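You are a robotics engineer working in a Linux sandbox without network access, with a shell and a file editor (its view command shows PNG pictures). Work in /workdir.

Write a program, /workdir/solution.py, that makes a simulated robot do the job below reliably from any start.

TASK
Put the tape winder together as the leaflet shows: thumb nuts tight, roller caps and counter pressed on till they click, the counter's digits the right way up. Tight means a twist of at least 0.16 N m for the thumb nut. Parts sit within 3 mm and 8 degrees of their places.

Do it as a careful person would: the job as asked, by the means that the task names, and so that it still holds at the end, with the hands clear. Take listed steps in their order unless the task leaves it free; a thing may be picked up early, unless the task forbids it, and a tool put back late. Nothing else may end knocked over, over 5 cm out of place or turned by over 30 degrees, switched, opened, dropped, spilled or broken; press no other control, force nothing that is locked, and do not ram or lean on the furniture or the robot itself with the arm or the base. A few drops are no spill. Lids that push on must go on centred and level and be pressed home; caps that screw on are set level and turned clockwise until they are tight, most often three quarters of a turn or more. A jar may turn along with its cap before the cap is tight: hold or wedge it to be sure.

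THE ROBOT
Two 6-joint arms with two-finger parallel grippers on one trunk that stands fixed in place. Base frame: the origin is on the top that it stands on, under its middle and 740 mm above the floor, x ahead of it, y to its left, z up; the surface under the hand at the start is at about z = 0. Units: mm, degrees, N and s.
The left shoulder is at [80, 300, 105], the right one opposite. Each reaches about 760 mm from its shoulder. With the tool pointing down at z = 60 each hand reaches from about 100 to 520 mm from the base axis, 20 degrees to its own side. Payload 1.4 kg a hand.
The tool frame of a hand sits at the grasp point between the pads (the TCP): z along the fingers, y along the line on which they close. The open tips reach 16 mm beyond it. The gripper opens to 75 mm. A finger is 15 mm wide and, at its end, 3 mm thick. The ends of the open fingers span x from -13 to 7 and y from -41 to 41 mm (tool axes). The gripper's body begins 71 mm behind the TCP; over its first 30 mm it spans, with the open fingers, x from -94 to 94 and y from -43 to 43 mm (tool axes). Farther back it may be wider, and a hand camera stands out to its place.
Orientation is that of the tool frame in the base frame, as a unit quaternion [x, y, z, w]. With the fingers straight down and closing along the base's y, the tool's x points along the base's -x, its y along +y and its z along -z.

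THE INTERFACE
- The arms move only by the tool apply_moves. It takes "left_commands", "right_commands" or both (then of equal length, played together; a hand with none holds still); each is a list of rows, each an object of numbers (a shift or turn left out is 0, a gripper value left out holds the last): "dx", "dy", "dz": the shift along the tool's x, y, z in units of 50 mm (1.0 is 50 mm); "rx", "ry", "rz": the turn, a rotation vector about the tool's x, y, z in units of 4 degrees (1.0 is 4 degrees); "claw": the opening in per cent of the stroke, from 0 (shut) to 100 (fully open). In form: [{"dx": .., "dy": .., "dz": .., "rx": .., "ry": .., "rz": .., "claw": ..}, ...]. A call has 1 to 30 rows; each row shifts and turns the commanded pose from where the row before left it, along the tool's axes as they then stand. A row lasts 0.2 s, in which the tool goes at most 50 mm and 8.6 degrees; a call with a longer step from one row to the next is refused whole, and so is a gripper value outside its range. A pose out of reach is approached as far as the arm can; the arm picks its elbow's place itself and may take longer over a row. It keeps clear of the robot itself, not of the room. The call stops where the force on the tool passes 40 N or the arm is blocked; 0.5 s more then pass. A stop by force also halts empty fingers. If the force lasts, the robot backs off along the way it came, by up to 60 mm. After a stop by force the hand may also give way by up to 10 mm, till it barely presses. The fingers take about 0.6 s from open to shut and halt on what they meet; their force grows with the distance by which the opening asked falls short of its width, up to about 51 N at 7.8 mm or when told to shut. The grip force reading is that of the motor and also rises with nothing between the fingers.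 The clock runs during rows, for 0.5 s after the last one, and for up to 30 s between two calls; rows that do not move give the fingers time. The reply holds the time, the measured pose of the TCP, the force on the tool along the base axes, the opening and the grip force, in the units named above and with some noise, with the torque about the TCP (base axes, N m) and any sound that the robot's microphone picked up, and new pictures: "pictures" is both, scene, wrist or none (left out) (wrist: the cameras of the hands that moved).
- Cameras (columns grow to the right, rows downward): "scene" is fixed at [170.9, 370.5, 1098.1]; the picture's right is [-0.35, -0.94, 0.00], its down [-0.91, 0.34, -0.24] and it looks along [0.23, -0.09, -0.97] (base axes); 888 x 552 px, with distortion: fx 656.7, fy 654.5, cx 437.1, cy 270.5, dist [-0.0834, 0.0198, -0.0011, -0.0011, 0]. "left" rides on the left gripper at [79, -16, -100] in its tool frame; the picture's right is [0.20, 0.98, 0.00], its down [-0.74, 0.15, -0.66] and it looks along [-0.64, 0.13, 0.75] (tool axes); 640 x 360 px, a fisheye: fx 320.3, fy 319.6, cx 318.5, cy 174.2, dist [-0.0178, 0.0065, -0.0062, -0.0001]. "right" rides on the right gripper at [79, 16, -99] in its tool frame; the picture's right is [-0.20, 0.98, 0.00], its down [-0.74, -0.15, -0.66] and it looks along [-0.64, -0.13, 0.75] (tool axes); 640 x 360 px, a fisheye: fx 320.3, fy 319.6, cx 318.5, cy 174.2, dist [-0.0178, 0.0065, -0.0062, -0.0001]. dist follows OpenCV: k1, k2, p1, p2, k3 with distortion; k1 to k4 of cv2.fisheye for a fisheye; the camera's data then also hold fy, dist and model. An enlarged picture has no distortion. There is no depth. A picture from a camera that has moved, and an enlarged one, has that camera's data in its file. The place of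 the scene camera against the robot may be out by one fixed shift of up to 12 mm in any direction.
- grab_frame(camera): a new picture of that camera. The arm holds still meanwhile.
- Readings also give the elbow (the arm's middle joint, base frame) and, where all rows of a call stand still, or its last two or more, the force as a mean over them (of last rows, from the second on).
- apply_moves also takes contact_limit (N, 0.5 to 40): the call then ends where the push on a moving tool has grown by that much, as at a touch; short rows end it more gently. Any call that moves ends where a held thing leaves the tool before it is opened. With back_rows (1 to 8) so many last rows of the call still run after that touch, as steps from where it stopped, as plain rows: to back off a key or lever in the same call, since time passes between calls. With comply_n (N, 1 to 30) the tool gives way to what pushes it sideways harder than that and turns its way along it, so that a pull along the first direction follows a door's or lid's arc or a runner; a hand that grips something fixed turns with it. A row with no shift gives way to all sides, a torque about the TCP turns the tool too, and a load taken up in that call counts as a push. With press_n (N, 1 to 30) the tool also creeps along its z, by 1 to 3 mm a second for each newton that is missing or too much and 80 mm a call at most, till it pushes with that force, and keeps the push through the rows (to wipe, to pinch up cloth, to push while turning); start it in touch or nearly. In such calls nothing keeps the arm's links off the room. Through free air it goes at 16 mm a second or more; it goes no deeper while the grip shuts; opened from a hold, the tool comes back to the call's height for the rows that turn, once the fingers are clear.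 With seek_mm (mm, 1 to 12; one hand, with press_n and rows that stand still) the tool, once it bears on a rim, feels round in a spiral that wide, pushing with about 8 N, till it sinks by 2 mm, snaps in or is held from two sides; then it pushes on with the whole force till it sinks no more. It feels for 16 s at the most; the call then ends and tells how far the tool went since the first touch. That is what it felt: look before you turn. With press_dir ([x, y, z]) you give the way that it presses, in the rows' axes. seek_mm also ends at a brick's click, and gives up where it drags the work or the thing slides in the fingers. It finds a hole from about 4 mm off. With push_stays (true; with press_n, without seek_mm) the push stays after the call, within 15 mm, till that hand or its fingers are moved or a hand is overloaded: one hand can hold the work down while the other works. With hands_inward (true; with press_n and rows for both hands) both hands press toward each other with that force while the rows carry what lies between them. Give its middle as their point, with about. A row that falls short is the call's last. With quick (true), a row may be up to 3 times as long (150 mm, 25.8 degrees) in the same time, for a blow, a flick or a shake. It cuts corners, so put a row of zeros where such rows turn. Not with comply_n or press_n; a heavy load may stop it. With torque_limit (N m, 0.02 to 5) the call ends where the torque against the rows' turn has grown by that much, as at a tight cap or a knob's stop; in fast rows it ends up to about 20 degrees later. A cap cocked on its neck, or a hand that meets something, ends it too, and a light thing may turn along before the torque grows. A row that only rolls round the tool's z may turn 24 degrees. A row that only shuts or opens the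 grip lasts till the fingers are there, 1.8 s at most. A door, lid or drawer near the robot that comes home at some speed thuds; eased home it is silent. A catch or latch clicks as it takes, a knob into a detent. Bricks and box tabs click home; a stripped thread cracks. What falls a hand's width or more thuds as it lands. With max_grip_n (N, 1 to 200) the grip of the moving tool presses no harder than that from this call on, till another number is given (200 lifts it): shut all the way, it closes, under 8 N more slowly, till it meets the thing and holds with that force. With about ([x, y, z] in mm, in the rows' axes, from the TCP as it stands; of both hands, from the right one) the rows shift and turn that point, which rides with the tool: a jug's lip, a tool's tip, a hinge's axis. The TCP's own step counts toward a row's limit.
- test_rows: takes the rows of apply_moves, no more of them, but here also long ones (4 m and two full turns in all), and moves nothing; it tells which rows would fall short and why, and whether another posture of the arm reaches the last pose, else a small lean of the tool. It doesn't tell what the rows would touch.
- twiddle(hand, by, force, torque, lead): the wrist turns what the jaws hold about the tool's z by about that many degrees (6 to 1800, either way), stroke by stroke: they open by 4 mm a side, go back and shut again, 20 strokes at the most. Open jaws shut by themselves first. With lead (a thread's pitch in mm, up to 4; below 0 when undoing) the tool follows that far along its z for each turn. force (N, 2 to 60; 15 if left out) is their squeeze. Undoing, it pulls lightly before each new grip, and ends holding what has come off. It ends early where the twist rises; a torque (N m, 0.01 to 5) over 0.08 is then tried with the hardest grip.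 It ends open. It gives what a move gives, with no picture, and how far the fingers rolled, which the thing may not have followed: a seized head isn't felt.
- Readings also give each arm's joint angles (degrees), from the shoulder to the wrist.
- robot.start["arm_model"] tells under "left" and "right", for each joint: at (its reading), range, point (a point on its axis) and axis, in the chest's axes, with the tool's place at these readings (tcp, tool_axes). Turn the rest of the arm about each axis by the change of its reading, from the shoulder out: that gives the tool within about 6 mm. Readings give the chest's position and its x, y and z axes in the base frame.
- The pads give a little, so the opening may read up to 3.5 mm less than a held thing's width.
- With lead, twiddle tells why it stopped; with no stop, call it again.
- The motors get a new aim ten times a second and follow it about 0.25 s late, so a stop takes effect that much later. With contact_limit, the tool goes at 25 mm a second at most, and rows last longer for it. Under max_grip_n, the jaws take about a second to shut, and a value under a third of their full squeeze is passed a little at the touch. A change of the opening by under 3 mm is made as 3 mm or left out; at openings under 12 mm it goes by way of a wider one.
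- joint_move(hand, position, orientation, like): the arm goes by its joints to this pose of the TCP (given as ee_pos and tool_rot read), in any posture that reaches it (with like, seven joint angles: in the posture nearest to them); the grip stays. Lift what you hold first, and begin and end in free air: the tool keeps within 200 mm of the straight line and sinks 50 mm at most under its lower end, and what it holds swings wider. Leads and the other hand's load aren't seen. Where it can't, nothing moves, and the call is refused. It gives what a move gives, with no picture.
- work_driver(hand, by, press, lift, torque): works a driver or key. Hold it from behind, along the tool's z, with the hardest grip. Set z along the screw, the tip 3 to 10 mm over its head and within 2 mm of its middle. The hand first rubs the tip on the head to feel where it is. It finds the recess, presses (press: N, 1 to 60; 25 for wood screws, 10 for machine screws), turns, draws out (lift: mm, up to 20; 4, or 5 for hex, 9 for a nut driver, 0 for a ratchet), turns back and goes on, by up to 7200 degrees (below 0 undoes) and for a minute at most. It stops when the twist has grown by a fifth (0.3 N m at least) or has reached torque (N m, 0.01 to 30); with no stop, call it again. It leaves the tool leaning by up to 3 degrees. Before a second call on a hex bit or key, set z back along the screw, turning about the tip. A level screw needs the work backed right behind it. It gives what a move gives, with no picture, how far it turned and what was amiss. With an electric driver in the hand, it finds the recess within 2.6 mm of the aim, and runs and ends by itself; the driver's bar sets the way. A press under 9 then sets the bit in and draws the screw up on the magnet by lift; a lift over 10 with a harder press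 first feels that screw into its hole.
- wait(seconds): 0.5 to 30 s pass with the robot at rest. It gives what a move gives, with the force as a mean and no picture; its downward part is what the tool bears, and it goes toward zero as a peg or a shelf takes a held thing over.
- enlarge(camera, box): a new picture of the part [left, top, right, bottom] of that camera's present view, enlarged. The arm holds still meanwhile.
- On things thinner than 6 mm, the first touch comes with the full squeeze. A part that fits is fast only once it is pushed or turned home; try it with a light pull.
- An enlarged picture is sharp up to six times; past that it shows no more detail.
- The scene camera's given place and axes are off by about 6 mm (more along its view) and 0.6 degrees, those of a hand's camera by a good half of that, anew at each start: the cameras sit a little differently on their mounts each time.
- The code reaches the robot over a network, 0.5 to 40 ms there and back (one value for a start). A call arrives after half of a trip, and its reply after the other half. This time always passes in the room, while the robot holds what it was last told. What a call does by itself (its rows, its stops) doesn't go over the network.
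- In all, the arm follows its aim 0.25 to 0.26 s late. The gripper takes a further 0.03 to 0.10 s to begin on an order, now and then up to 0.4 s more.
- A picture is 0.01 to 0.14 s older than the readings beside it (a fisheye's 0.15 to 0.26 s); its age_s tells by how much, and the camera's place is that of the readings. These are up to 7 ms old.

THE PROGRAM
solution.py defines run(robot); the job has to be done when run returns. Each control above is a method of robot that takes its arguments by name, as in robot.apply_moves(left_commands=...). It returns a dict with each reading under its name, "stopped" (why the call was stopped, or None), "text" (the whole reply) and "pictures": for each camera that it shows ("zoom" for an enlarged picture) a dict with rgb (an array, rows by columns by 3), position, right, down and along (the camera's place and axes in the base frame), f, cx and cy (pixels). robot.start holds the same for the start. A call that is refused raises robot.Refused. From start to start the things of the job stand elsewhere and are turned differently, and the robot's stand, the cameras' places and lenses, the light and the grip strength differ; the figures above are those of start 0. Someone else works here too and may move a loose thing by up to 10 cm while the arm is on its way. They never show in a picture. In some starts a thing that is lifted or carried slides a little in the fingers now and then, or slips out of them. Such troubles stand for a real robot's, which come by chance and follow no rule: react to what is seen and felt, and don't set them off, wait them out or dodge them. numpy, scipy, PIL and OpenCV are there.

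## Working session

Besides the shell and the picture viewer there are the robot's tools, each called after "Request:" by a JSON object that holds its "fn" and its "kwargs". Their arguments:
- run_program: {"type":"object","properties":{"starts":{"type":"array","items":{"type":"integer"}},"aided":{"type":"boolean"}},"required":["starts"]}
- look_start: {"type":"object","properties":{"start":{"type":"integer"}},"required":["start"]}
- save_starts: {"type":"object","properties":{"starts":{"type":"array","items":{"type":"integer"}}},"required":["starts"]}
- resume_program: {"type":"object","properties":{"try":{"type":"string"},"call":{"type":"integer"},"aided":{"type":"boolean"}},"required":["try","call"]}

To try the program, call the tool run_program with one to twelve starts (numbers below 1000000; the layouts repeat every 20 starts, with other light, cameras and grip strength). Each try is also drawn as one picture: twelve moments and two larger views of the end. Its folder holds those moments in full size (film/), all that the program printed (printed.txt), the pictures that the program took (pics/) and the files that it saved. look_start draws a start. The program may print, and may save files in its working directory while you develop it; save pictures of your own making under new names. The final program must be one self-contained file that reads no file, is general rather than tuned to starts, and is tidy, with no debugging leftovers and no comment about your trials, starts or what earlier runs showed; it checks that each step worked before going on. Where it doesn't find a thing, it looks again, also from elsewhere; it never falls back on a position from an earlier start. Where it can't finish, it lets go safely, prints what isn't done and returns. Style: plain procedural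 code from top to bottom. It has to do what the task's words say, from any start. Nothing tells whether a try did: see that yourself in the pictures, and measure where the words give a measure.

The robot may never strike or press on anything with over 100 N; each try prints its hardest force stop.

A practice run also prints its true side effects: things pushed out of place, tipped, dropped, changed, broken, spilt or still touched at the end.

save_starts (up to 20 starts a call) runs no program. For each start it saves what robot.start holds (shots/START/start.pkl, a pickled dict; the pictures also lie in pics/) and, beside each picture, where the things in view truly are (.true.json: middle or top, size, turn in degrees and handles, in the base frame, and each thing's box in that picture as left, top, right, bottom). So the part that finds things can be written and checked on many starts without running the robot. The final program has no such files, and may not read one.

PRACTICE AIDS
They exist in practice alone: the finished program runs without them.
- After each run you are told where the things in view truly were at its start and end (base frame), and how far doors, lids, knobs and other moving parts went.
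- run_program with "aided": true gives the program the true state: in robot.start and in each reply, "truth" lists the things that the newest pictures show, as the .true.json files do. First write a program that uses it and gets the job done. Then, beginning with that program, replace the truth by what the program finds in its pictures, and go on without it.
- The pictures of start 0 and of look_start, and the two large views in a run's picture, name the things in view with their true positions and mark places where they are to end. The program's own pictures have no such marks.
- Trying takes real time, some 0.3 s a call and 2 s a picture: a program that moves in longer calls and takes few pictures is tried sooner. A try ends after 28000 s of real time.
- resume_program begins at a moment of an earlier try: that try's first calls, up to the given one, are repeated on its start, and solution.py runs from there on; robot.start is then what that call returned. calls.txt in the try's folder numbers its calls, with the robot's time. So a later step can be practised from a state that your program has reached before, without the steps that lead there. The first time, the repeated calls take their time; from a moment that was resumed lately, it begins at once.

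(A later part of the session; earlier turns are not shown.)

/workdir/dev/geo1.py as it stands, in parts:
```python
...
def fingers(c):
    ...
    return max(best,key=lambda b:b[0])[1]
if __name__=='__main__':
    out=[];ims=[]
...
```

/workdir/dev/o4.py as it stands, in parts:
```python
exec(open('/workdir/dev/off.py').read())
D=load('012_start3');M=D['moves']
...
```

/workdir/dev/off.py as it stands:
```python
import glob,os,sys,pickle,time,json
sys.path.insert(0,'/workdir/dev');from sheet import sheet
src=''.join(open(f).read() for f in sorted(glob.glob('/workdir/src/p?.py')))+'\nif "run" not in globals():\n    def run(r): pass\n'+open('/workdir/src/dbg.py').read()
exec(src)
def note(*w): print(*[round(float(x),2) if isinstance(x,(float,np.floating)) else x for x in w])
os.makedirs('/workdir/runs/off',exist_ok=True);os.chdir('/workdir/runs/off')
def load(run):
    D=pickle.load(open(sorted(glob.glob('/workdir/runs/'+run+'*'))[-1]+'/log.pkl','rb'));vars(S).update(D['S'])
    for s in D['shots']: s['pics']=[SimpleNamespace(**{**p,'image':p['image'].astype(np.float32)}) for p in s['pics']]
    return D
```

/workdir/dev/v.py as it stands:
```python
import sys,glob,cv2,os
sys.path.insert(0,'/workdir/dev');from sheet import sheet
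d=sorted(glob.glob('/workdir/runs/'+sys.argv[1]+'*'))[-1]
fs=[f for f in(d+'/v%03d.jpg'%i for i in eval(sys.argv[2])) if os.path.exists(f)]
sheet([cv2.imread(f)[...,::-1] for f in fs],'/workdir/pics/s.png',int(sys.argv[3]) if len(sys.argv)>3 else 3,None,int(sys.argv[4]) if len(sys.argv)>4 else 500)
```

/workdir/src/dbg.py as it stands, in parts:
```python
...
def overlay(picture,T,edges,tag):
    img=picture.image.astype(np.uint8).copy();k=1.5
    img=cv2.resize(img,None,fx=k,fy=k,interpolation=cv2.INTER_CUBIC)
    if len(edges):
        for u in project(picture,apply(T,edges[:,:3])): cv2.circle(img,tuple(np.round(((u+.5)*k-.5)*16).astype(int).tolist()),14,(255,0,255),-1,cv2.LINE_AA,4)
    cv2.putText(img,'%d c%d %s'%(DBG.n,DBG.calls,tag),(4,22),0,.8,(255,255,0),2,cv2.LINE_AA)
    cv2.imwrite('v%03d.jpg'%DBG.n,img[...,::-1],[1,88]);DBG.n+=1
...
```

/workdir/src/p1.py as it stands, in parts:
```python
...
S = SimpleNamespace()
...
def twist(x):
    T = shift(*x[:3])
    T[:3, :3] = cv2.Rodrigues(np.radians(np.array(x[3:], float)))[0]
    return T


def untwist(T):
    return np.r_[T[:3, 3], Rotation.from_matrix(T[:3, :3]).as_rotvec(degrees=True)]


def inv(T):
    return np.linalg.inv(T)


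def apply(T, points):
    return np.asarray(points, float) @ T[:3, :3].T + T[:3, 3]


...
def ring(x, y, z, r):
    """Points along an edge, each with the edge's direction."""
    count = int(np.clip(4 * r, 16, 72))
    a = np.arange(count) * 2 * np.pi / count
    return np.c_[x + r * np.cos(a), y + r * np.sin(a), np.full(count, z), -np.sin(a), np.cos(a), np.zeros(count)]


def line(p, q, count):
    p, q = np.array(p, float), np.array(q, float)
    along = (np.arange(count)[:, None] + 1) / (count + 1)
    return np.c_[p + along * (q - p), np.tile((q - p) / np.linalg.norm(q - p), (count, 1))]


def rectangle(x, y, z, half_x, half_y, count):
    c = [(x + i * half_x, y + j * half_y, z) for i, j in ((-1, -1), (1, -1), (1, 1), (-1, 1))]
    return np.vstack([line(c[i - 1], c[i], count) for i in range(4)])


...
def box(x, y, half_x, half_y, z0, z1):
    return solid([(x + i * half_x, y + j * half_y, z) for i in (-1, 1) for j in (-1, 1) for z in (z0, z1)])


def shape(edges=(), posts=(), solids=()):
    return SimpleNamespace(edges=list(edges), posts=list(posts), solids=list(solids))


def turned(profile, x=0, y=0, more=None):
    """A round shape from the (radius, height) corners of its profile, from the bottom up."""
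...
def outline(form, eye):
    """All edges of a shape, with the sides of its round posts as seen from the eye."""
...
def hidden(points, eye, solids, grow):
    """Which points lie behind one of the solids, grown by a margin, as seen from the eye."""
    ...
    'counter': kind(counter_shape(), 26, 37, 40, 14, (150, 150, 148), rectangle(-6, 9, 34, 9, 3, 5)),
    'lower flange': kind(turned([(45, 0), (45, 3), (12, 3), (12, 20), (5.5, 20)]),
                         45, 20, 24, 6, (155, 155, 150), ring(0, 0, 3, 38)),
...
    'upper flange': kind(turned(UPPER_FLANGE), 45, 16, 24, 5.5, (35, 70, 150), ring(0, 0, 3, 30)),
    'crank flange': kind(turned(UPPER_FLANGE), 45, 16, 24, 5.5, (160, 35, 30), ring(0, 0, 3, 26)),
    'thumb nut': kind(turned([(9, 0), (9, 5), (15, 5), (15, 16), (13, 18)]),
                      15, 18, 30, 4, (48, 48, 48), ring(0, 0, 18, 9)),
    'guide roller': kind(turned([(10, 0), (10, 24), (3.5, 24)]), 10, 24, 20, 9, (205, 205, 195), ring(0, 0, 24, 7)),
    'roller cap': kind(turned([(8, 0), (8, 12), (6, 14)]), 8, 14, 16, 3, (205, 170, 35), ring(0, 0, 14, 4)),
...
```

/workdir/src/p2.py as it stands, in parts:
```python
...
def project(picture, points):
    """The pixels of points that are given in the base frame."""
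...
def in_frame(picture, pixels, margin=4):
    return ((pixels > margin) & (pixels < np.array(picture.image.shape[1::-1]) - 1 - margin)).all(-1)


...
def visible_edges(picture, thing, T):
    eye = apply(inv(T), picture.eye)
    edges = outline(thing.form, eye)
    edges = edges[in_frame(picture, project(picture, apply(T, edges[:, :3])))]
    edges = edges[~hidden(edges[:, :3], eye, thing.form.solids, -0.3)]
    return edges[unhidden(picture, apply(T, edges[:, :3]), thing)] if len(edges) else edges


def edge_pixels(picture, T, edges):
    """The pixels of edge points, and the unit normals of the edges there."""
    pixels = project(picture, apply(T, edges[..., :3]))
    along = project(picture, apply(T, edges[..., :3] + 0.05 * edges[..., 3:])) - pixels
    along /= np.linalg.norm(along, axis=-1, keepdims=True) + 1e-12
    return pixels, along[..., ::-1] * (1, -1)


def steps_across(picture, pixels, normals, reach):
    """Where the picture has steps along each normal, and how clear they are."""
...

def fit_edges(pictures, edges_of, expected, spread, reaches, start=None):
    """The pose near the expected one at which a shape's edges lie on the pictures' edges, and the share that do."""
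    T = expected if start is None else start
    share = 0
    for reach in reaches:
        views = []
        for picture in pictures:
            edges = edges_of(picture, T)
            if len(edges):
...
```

View /workdir/pics/s.png

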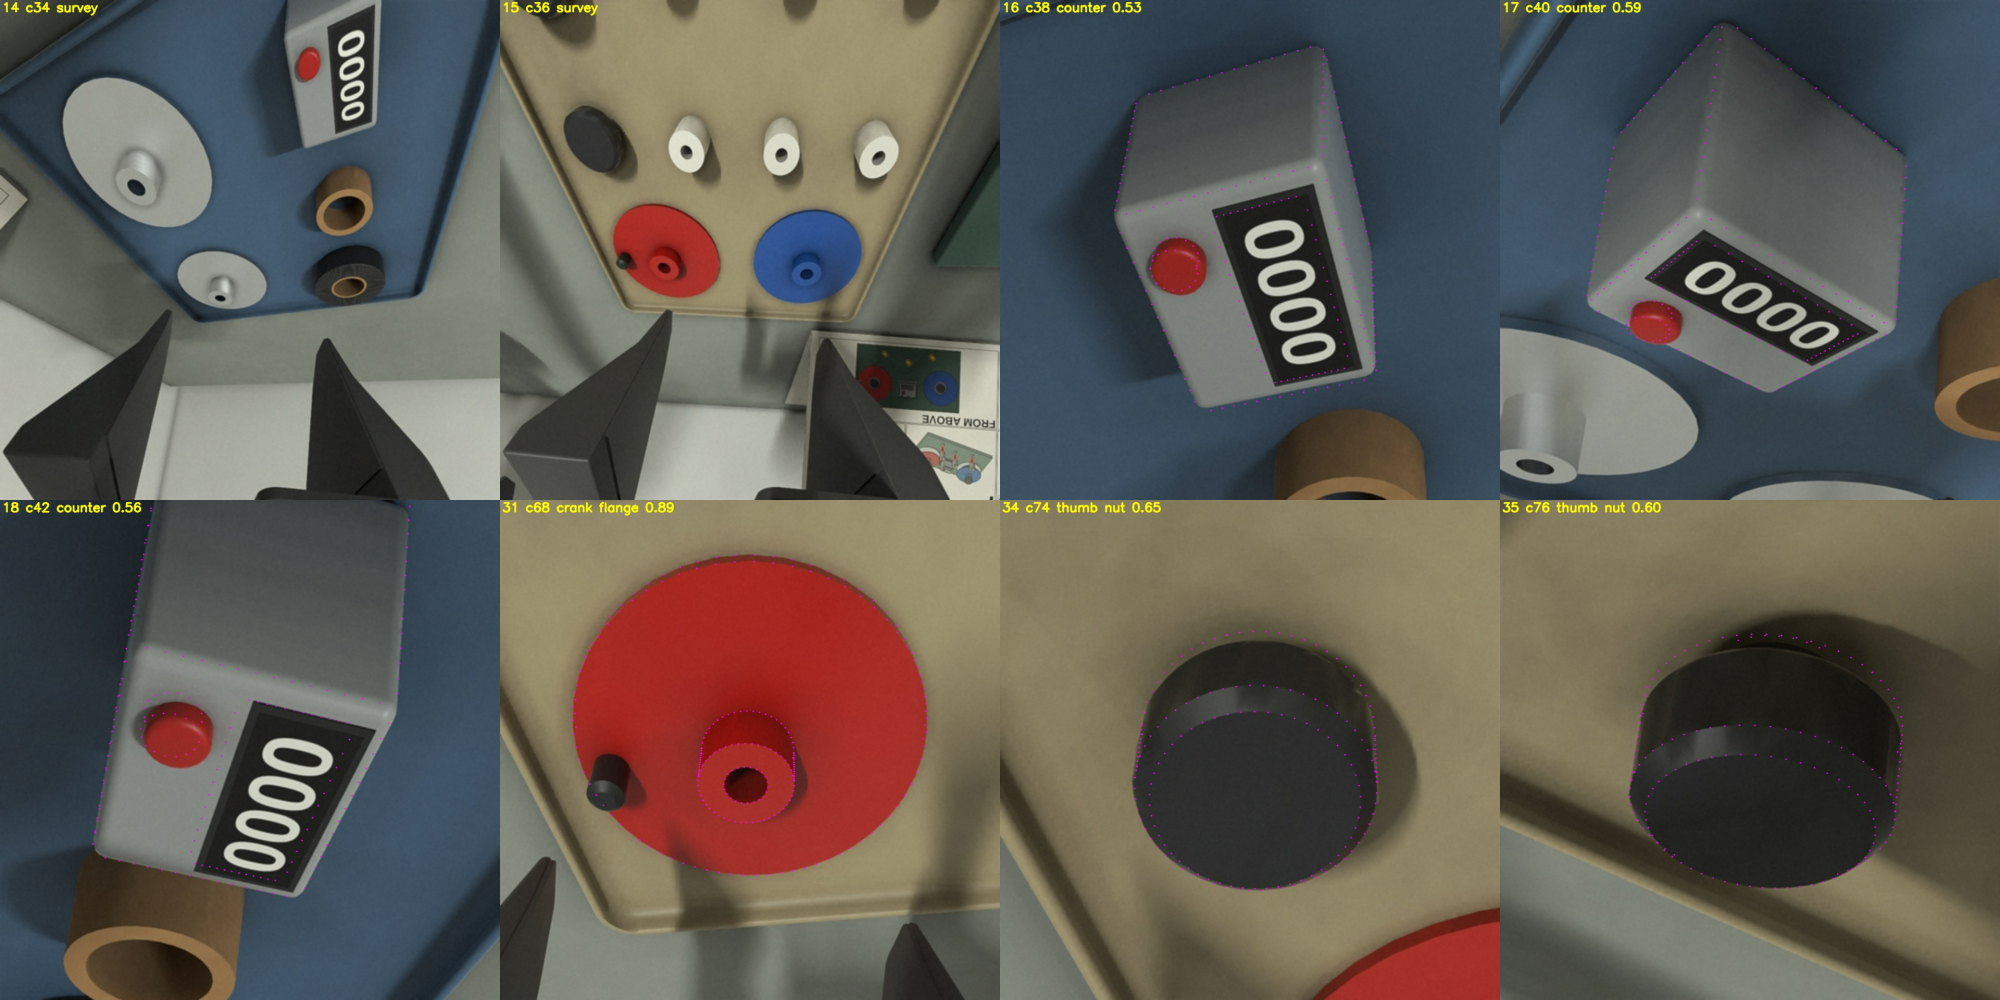

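```bash
cd /workdir; cat > dev/dims.py <<'E'
exec(open('/workdir/dev/off.py').read())
def fitdims(shots,make,g,free,out=None):
    S.things=[];S.held=None
    Ts=[s['T'].copy() for s in shots];keys=list(free)
    def E_(g,p,T): return outline(make(g),apply(inv(T),p.eye))
    for mm in(2,1.5,1,.7,.5,.4,.35):
        M=[]
        for s,T in zip(shots,Ts):
            p=s['pics'][0];E=E_(g,p,T);sc=p.fx/np.linalg.norm(p.eye-T[:3,3]);U,N=edge_pixels(p,T,E)
            ok=in_frame(p,U)&~hidden(E[:,:3],apply(inv(T),p.eye),make(g).solids,-.3)&~hidden(apply(inv(p.tool)@T,E[:,:3]),apply(inv(p.tool),p.eye),p.fingers.solids,.5)
            off,st=steps_across(p,U,N,int(mm*sc*1.5)+1);w=st*np.exp(-.5*(off/mm/sc/.6)**2);j=w.argmax(1);i=np.arange(len(j))
            M.append((U+off[i,j][:,None]*N,N,np.minimum(w[i,j],1)*ok/sc/mm*3,len(E)))
        g0=dict(g);T0=list(Ts)
        def res(x):
            g.update({k:g0[k]+v for k,v in zip(keys,x)});o=[x[:len(keys)]/1.0];f=make(g)
            for n,(s,(U,N,w,c)) in enumerate(zip(shots,M)):
                Ts[n]=T0[n]@twist(x[len(keys)+6*n:][:6]);p=s['pics'][0];E=outline(f,apply(inv(Ts[n]),p.eye))
                o+=[((project(p,apply(Ts[n],E[:c,:3]))-U)*N).sum(1)*w,untwist(inv(s['expected'])@Ts[n])/(5,5,3,.15,.15,5)]
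            return np.concatenate(o)
        r=least_squares(res,np.zeros(len(keys)+6*len(shots)),loss='cauchy',max_nfev=5,diff_step=1e-3);res(r.x)
    print({k:round(float(v),2) for k,v in g.items()});print(np.array([T[:3,3] for T in Ts]))
    for s,T in zip(shots,Ts):
        p=s['pics'][0];overlay(p,T,visible_edges(p,SimpleNamespace(form=make(g)),T),s['name'])
def nut(g):
    f=turned([(g['rn'],0),(g['rn'],g['z0']),(15,g['z0']),(15,g['z1']),(g['rt'],18)]);f.posts=[];f.edges+=[]
    f.edges=[ring(0,0,0,9)*0+np.c_[ring(0,0,0,9)[:,:2]*g['rn']/9,ring(0,0,0,9)[:,2:]],ring(0,0,g['z0'],15),ring(0,0,g['z1'],15),np.c_[ring(0,0,18,13)[:,:2]*g['rt']/13,ring(0,0,18,13)[:,2:]]];f.posts=[(0,0,15,7.5,15.5)];return f
def rg(x,y,z,r,n=40):
    E=ring(0,0,z,10);E[:,:2]=E[:,:2]*r/10+(x,y);return E
def counter(g):
    i=g['i'];H=g['H']
    f=shape([rg(g['bx'],g['by'],g['bz'],g['br']),rg(g['bx'],g['by'],H,g['br']),rectangle(0,0,i,20-i,16-i,14),rectangle(0,0,H-i,20-i,16-i,14),rectangle(g['wx'],g['wy'],H+g['wz'],g['a'],g['b'],14)],solids=[box(0,0,20-i,16-i,i,H-i)]+turned([(g['br'],H),(g['br'],g['bz'])],g['bx'],g['by']).solids)
    f.edges+=[line((a*(20-i),b*(16-i),1),(a*(20-i),b*(16-i),H-1),14) for a in(-1,1) for b in(-1,1)];return f
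def rev(names):
    def mk(g):
        P=[(g.get(r,r),g.get(z,z)) for r,z in names];f=turned(P);f.edges=[rg(0,0,z,r) for r,z in P];f.posts=[(0,0,a[0],int(a[1]+.6)+1,int(a[1]+.6)+1+int(h)) for a,b,h in zip(P,P[1:],mk.h) if h];return f
    return mk
if __name__=='__main__':
    D=load('015');get=lambda n:[s for s in D['shots'] if s['name']==n and s['pics'][0].fx>420]
    fitdims(get('counter'),counter,dict(i=.5,H=34,bx=12,by=9,bz=36.7,br=4,wx=0,wy=-5.5,wz=.1,a=17.5,b=8),'i H bx by bz br wy a b'.split())
    fitdims(get('thumb nut'),nut,dict(rn=8,z0=6.5,z1=16,rt=13),'rn z0 z1 rt'.split())
    m=rev([(45,0),(45,'t'),('r','t'),('r',20),('h',20)]);m.h=[0,0,14,0];fitdims(get('lower flange'),m,dict(t=3,r=12,h=5.5),'t r h'.split())
    m=rev([(45,0),(45,'t'),('r','t'),('r',16),('h',16)]);m.h=[0,0,10,0];fitdims(get('upper flange')+get('crank flange'),m,dict(t=3,r=12,h=5.5),'t r h'.split())
    m=rev([('R',0),('R','H'),('r','H'),('h','H')]);m.h=[17,0,0];fitdims(get('full roll'),m,dict(R=29,H=20,r=14.5,h=12.5),'H r h'.split())
    m=rev([(17,0),(17,'H'),('h','H')]);m.h=[17,0];fitdims(get('empty core'),m,dict(H=20,h=12.5),'H h'.split())
    m=rev([(10,0),(10,'H'),('h','H')]);m.h=[21,0];fitdims(get('guide roller'),m,dict(H=24,h=3.5),'H h'.split())
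E
rm -f runs/off/*; time python3 dev/dims.py; python3 dev/v.py off "[0,1,2,4]" 4 500
```

```text
{'i': 0.71, 'H': 34.05, 'bx': 9.1, 'by': 8.41, 'bz': 34.08, 'br': 4.84, 'wx': 0.0, 'wy': -6.62, 'wz': 0.1, 'a': 16.9, 'b': 7.46}
[[516.77 433.23   4.46]
 [516.49 433.99   4.08]
 [515.52 430.     6.31]]
{'rn': 8.2, 'z0': 6.92, 'z1': 15.96, 'rt': 12.99}
[[138.82   3.65   3.21]
 [140.62   3.71   3.39]
 [138.38   3.46   4.05]]
{'t': 2.99, 'r': 12.01, 'h': 5.41}
[[615.53 361.9    1.56]
 [615.84 362.74   2.05]
 [615.69 361.51   1.01]]
{'t': 2.98, 'r': 12.01, 'h': 5.41}
[[299.07  44.47   3.07]
 [299.9   43.53   3.56]
 [299.76  42.85   3.7 ]
 [215.03 -41.26   3.33]
 [216.87 -40.89   2.74]
 [215.43 -41.69   3.28]]
{'R': 29.0, 'H': 19.93, 'r': 14.54, 'h': 12.67}
[[624.62 540.31   1.56]
 [624.15 541.33   2.46]
 [623.76 540.33   0.31]]
{'H': 19.99, 'h': 12.6}
[[568.27 485.8    2.7 ]
 [568.33 486.9    2.91]
 [569.59 484.34   2.21]]
{'H': 23.89, 'h': 3.43}
[[255.2  120.88   5.03]
 [255.76 121.37   4.82]
 [255.1  120.57   4.88]]
real	0m10.051s
user	0m18.789s
sys	0m0.212s
```

View /workdir/pics/s.png

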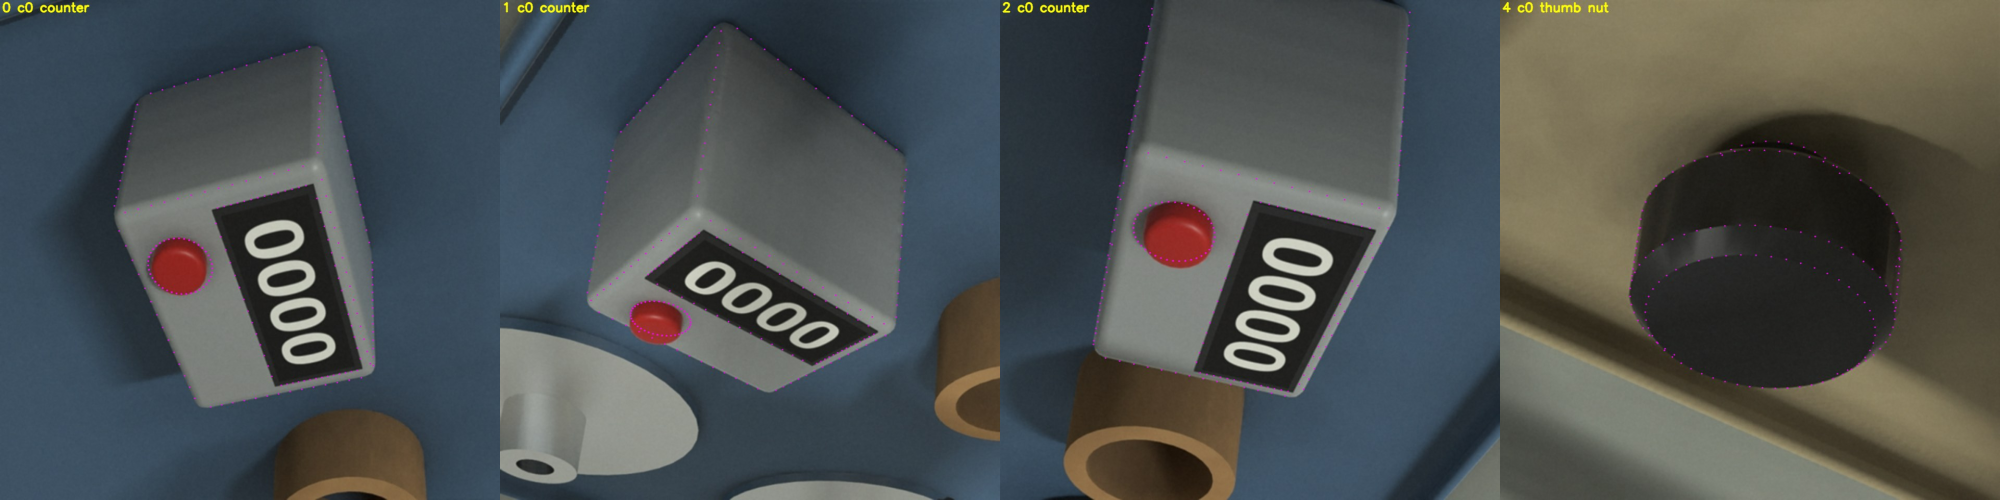

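```bash
cd /workdir; wc -l src/*.py; cat src/p1.py
```

```text
   42 src/dbg.py
  310 src/p1.py
  297 src/p2.py
  159 src/p3.py
   75 src/p4.py
    8 src/t1.py
   15 src/t2.py
   34 src/t3.py
   24 src/t4.py
  964 total
"""Puts the tape winder together with the left arm, guided by its hand camera.

Poses are 4x4 matrices in the robot's base frame; lengths are in mm, angles in degrees.
"""
from types import SimpleNamespace

import cv2
import numpy as np
from scipy.optimize import least_squares
from scipy.spatial import ConvexHull
from scipy.spatial.transform import Rotation

S = SimpleNamespace()


class Trouble(Exception):
    """A step did not work."""


def note(*words):
    pass


# ---------------------------------------------------------------- poses

def shift(x, y, z):
    T = np.eye(4)
    T[:3, 3] = x, y, z
    return T


def turn(axis, angle):
    c, s = np.cos(np.radians(angle)), np.sin(np.radians(angle))
    i, j = (axis + 1) % 3, (axis + 2) % 3
    T = np.eye(4)
    T[i, i], T[i, j], T[j, i], T[j, j] = c, -s, s, c
    return T


def twist(x):
    T = shift(*x[:3])
    T[:3, :3] = cv2.Rodrigues(np.radians(np.array(x[3:], float)))[0]
    return T


def untwist(T):
    return np.r_[T[:3, 3], Rotation.from_matrix(T[:3, :3]).as_rotvec(degrees=True)]


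def inv(T):
    return np.linalg.inv(T)


def apply(T, points):
    return np.asarray(points, float) @ T[:3, :3].T + T[:3, 3]


def wrap(angle):
    return (angle + 180) % 360 - 180


def heading(v):
    return np.degrees(np.arctan2(v[1], v[0]))


def lean(T):
    return np.degrees(np.arccos(np.clip(T[2, 2], -1, 1)))


def apart(A, B):
    return np.hypot(*(A[:2, 3] - B[:2, 3]))


# ---------------------------------------------------------------- the arm's model

SHOULDER = np.array([60, 300, 105.1])
DOWN = np.diag([-1.0, 1, -1, 1])
JOINT_ZERO = np.array([0, 0, 90, 90, 90, 0])
JOINT_LOW = np.array([-140, -80, 21, -80, 10, -112])
JOINT_HIGH = np.array([140, 110, 168, 79, 170, 112])
LINKS = [shift(*SHOULDER), shift(20, 0, 0), shift(0, 0, 264), shift(245, 0, 60), shift(0, 0, -74), np.eye(4)]
AXES = [(2, -1), (1, 1), (1, 1), (1, 1), (0, 1), (2, 1)]
FLANGE_TO_TOOL = shift(-44, 0, -166.3) @ DOWN
MASSES = [(1, 1.4, (0, 0, 132)), (2, 1.0, (122, 0, 30)), (2, 0.6, (245, 0, 60)), (5, 1.2, (-6, 0, -46))]


def link_poses(q):
    T, poses = np.eye(4), []
    for link, (axis, sign), angle in zip(LINKS, AXES, q - JOINT_ZERO):
        T = T @ link @ turn(axis, sign * angle)
        poses.append(T)
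    return poses


def forward(q):
    return link_poses(q)[-1] @ FLANGE_TO_TOOL


def inverse(T):
    """The joint angles for a pose of the tool, or None if it is too far."""
    wrist = T @ inv(FLANGE_TO_TOOL)
    q1 = -heading(wrist[:3, 3] - SHOULDER)
    wrist = turn(2, q1) @ shift(*-SHOULDER) @ wrist
    pitch = np.degrees(np.arctan2(wrist[0, 2], wrist[2, 2]))
    q5 = np.degrees(np.arcsin(np.clip(-wrist[1, 2], -1, 1)))
    q6 = np.degrees(np.arctan2(wrist[1, 0], wrist[1, 1]))
    x, _, z = wrist[:3, 3] - (20, 0, 0) + 74 * turn(1, pitch)[:3, 2]
    span, upper, fore = np.hypot(x, z), 264, np.hypot(245, 60)
    if not 50 < span < upper + fore:
        return None
    q2 = np.degrees(np.arctan2(x, z) - np.arccos((upper**2 + span**2 - fore**2) / (2 * upper * span)))
    q3 = 180 - np.degrees(np.arccos((upper**2 + fore**2 - span**2) / (2 * upper * fore)) + np.arctan2(245, 60))
    return np.array([q1, q2, q3, pitch - q2 - q3, q5, q6]) + JOINT_ZERO


def joint_torques(q, pushes):
    """The torques (N m) on the joints from forces (N) at points on the links."""
    poses, torques = link_poses(q), np.zeros(6)
    axes = np.array([sign * T[:3, axis] for T, (axis, sign) in zip(poses, AXES)])
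    origins = np.array([T[:3, 3] for T in poses])
    for link, force, point in pushes:
        moments = np.cross(apply(poses[link], point) - origins, force) / 1000
        torques[:link + 1] += (moments * axes).sum(1)[:link + 1]
    return torques


def weights(q):
    return joint_torques(q, [(link, (0, 0, -9.81 * mass), point) for link, mass, point in MASSES])


def true_pose(q):
    """Where the tool truly is at these joint readings."""
    return forward(q + S.offset + S.flex * weights(q))


def readings_for(T):
    """The joint readings at which the tool is truly at T, or None if the arm cannot go there."""
    q = inverse(T)
    if q is None or (q < JOINT_LOW).any() or (q > JOINT_HIGH).any():
        return None
    q = q - S.offset - S.flex * weights(q - S.offset - S.flex * weights(q))
    return q if q[2] > JOINT_LOW[2] - 4 and q[3] < JOINT_HIGH[3] + 2 else None


def hand_pose(point, yaw, tilt, side=0):
    """The tool at a point, facing along yaw, with its fingers tilted that way from straight down."""
    return shift(*point) @ turn(2, yaw) @ turn(0, side) @ turn(1, -tilt) @ DOWN


def bearing(point):
    return heading(point[:2] - SHOULDER[:2])


def radius(point):
    return np.hypot(*(point[:2] - SHOULDER[:2]))


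def polar(angle, distance, z):
    return np.array([SHOULDER[0] + distance * np.cos(np.radians(angle)),
                     SHOULDER[1] + distance * np.sin(np.radians(angle)), z])


# ---------------------------------------------------------------- shapes

def ring(x, y, z, r):
    """Points along an edge, each with the edge's direction."""
    count = int(np.clip(4 * r, 16, 72))
    a = np.arange(count) * 2 * np.pi / count
    return np.c_[x + r * np.cos(a), y + r * np.sin(a), np.full(count, z), -np.sin(a), np.cos(a), np.zeros(count)]


def line(p, q, count):
    p, q = np.array(p, float), np.array(q, float)
    along = (np.arange(count)[:, None] + 1) / (count + 1)
    return np.c_[p + along * (q - p), np.tile((q - p) / np.linalg.norm(q - p), (count, 1))]


def rectangle(x, y, z, half_x, half_y, count):
    c = [(x + i * half_x, y + j * half_y, z) for i, j in ((-1, -1), (1, -1), (1, 1), (-1, 1))]
    return np.vstack([line(c[i - 1], c[i], count) for i in range(4)])


def solid(points):
    """The planes round the convex hull of the points."""
    return np.unique(ConvexHull(points).equations.round(5), axis=0)


def box(x, y, half_x, half_y, z0, z1):
    return solid([(x + i * half_x, y + j * half_y, z) for i in (-1, 1) for j in (-1, 1) for z in (z0, z1)])


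def shape(edges=(), posts=(), solids=()):
    return SimpleNamespace(edges=list(edges), posts=list(posts), solids=list(solids))


def turned(profile, x=0, y=0, more=None):
    """A round shape from the (radius, height) corners of its profile, from the bottom up."""
    result = more or shape()
    result.edges += [ring(x, y, z, r) for r, z in profile]
    a = np.arange(20) * np.pi / 10
    for (r0, z0), (r1, z1) in zip(profile, profile[1:]):
        if z1 > z0:
            result.solids.append(solid([(x + r * np.cos(t), y + r * np.sin(t), z)
                                        for r, z in ((r0, z0), (r1, z1)) for t in a]))
        if r0 == r1 and z1 > z0 + 4:
            result.posts.append((x, y, r0, z0, z1))
    return result


def outline(form, eye):
    """All edges of a shape, with the sides of its round posts as seen from the eye."""
    edges = list(form.edges)
    for x, y, r, z0, z1 in form.posts:
        towards = np.arctan2(eye[1] - y, eye[0] - x)
        spread = np.arccos(min(1, r / np.hypot(eye[0] - x, eye[1] - y)))
        for a in (towards - spread, towards + spread):
            px, py = x + r * np.cos(a), y + r * np.sin(a)
            edges.append(line((px, py, z0), (px, py, z1), int(min(z1 - z0, 16))))
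    return np.vstack(edges)


def hidden(points, eye, solids, grow):
    """Which points lie behind one of the solids, grown by a margin, as seen from the eye."""
    result = np.zeros(len(points), bool)
    for planes in solids:
        a = points @ planes[:, :3].T + planes[:, 3] - grow
        b = planes[:, :3] @ eye + planes[:, 3] - grow
        t = a / np.where(a == b, 1e-9, a - b)
        enter = np.where(a > 0, np.where(b > 0, 2, t), 0).max(1)
        leave = np.where(b > 0, t, 1).min(1)
        result |= leave > enter
    return result


def distance_to(points, solids):
    """A lower bound of each point's distance from the solids."""
    return np.min([(points @ planes[:, :3].T + planes[:, 3]).max(1) for planes in solids], axis=0)


SPINDLES = [(-86, 20), (86, 20)]
PINS = [(-62, -58), (0, -40), (62, -58)]
SOCKET = (0, 31)


def base_shape():
    form = shape([rectangle(0, 0, 12.5, 135, 80, 30)], solids=[box(0, 0, 135, 80, 0, 12.5)])
    for x, y in SPINDLES:
        form.edges += [ring(x, y, 17, 13.9), ring(x, y, 67.1, 2.95)]
        form.posts += [(x, y, 5, 19, 55), (x, y, 4, 60, 66)]
        form.solids += turned([(5, 14), (5, 57), (4, 57), (4, 66)], x, y).solids
    for x, y in PINS:
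        form.edges += [ring(x, y, 17, 6.9), ring(x, y, 51.8, 1.75)]
        form.posts += [(x, y, 3, 19, 50)]
        form.solids += turned([(3, 14), (3, 50.8)], x, y).solids
    for z in (13.8, 21.75):
        form.edges += [rectangle(*SOCKET, z, 24.5, 20.85, 10), rectangle(*SOCKET, z, 20.5, 16.75, 10)]
    for side in (-1, 1):
        form.solids += [box(side * 22.5, SOCKET[1], 2, 20.85, 13, 21.75),
                        box(0, SOCKET[1] + side * 18.8, 24.5, 2.05, 13, 21.75)]
    return form


def finger_shape(gap):
    """The two fingers in the tool's frame."""
    corners = np.array([(7, 0, 16), (7.25, 2.8, 17.2), (7.5, 7.7, -11.1), (7.7, 25, -53), (-5.8, 0, 16),
                        (-43.6, 1.8, -27.6), (-5.8, 2.8, 17.2), (-30, 7.7, -11.1), (7.5, 1, -11.1),
                        (7.7, 3, -53), (-62, 3, -53), (-62, 25, -53)])
    form = shape()
    for side in (-1, 1):
        c = corners * (1, side, 1) + (0, side * gap / 2, 0)
        form.edges += [line(c[1], c[2], 14), line(c[2], c[3], 16), line(c[0], c[1], 3)]
        if gap > (30 if side > 0 else 60):
            form.edges += [line(c[4], c[5], 16), line(c[0], c[4], 6)]
        form.solids += [solid(c[[0, 1, 2, 4, 6, 7, 8]]), solid(c[[2, 3, 5, 7, 8, 9, 10, 11]])]
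    return form


def counter_shape():
    form = turned([(3.5, 34), (3.5, 37)], 11, 9)
    form.edges += [rectangle(0, 0, z, 19.6, 15.6, 14) for z in (0.4, 33.6)] + [rectangle(0, -5, 34, 16, 7, 12)]
    form.edges += [line((i * 19.6, j * 15.6, 0), (i * 19.6, j * 15.6, 34), 14) for i in (-1, 1) for j in (-1, 1)]
    form.solids.append(box(0, 0, 19.6, 15.6, 0.4, 33.6))
    return form


def kind(form, reach, height, width, grip_z, colour, patch):
    """A kind of part: how far it spreads and how high it is, how wide it is and at what height the fingertips
    take it, and its colour at a patch of points on its upper side."""
    return SimpleNamespace(form=form, reach=reach, height=height, width=width, grip_z=grip_z,
                           colour=np.array(colour, float), patch=patch[:, :3])


UPPER_FLANGE = [(45, 0), (45, 3), (12, 3), (12, 16), (5.5, 16)]
KINDS = {
    'counter': kind(counter_shape(), 26, 37, 40, 14, (150, 150, 148), rectangle(-6, 9, 34, 9, 3, 5)),
    'lower flange': kind(turned([(45, 0), (45, 3), (12, 3), (12, 20), (5.5, 20)]),
                         45, 20, 24, 6, (155, 155, 150), ring(0, 0, 3, 38)),
    'full roll': kind(turned([(29, 0), (29, 20), (14.5, 20), (12.5, 20)]), 29, 20, 58, 4, (42, 42, 42), ring(0, 0, 20, 23)),
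    'empty core': kind(turned([(17, 0), (17, 20), (12.5, 20)]), 17, 20, 34, 4, (165, 115, 70), ring(0, 0, 20, 15)),
    'upper flange': kind(turned(UPPER_FLANGE), 45, 16, 24, 5.5, (35, 70, 150), ring(0, 0, 3, 30)),
    'crank flange': kind(turned(UPPER_FLANGE), 45, 16, 24, 5.5, (160, 35, 30), ring(0, 0, 3, 26)),
    'thumb nut': kind(turned([(9, 0), (9, 5), (15, 5), (15, 16), (13, 18)]),
                      15, 18, 30, 4, (48, 48, 48), ring(0, 0, 18, 9)),
    'guide roller': kind(turned([(10, 0), (10, 24), (3.5, 24)]), 10, 24, 20, 9, (205, 205, 195), ring(0, 0, 24, 7)),
    'roller cap': kind(turned([(8, 0), (8, 12), (6, 14)]), 8, 14, 16, 3, (205, 170, 35), ring(0, 0, 14, 4)),
}
BASE = base_shape()
PLATE_COLOUR = np.array([72.0, 105, 85])
TRAY_FLOOR = 4
```

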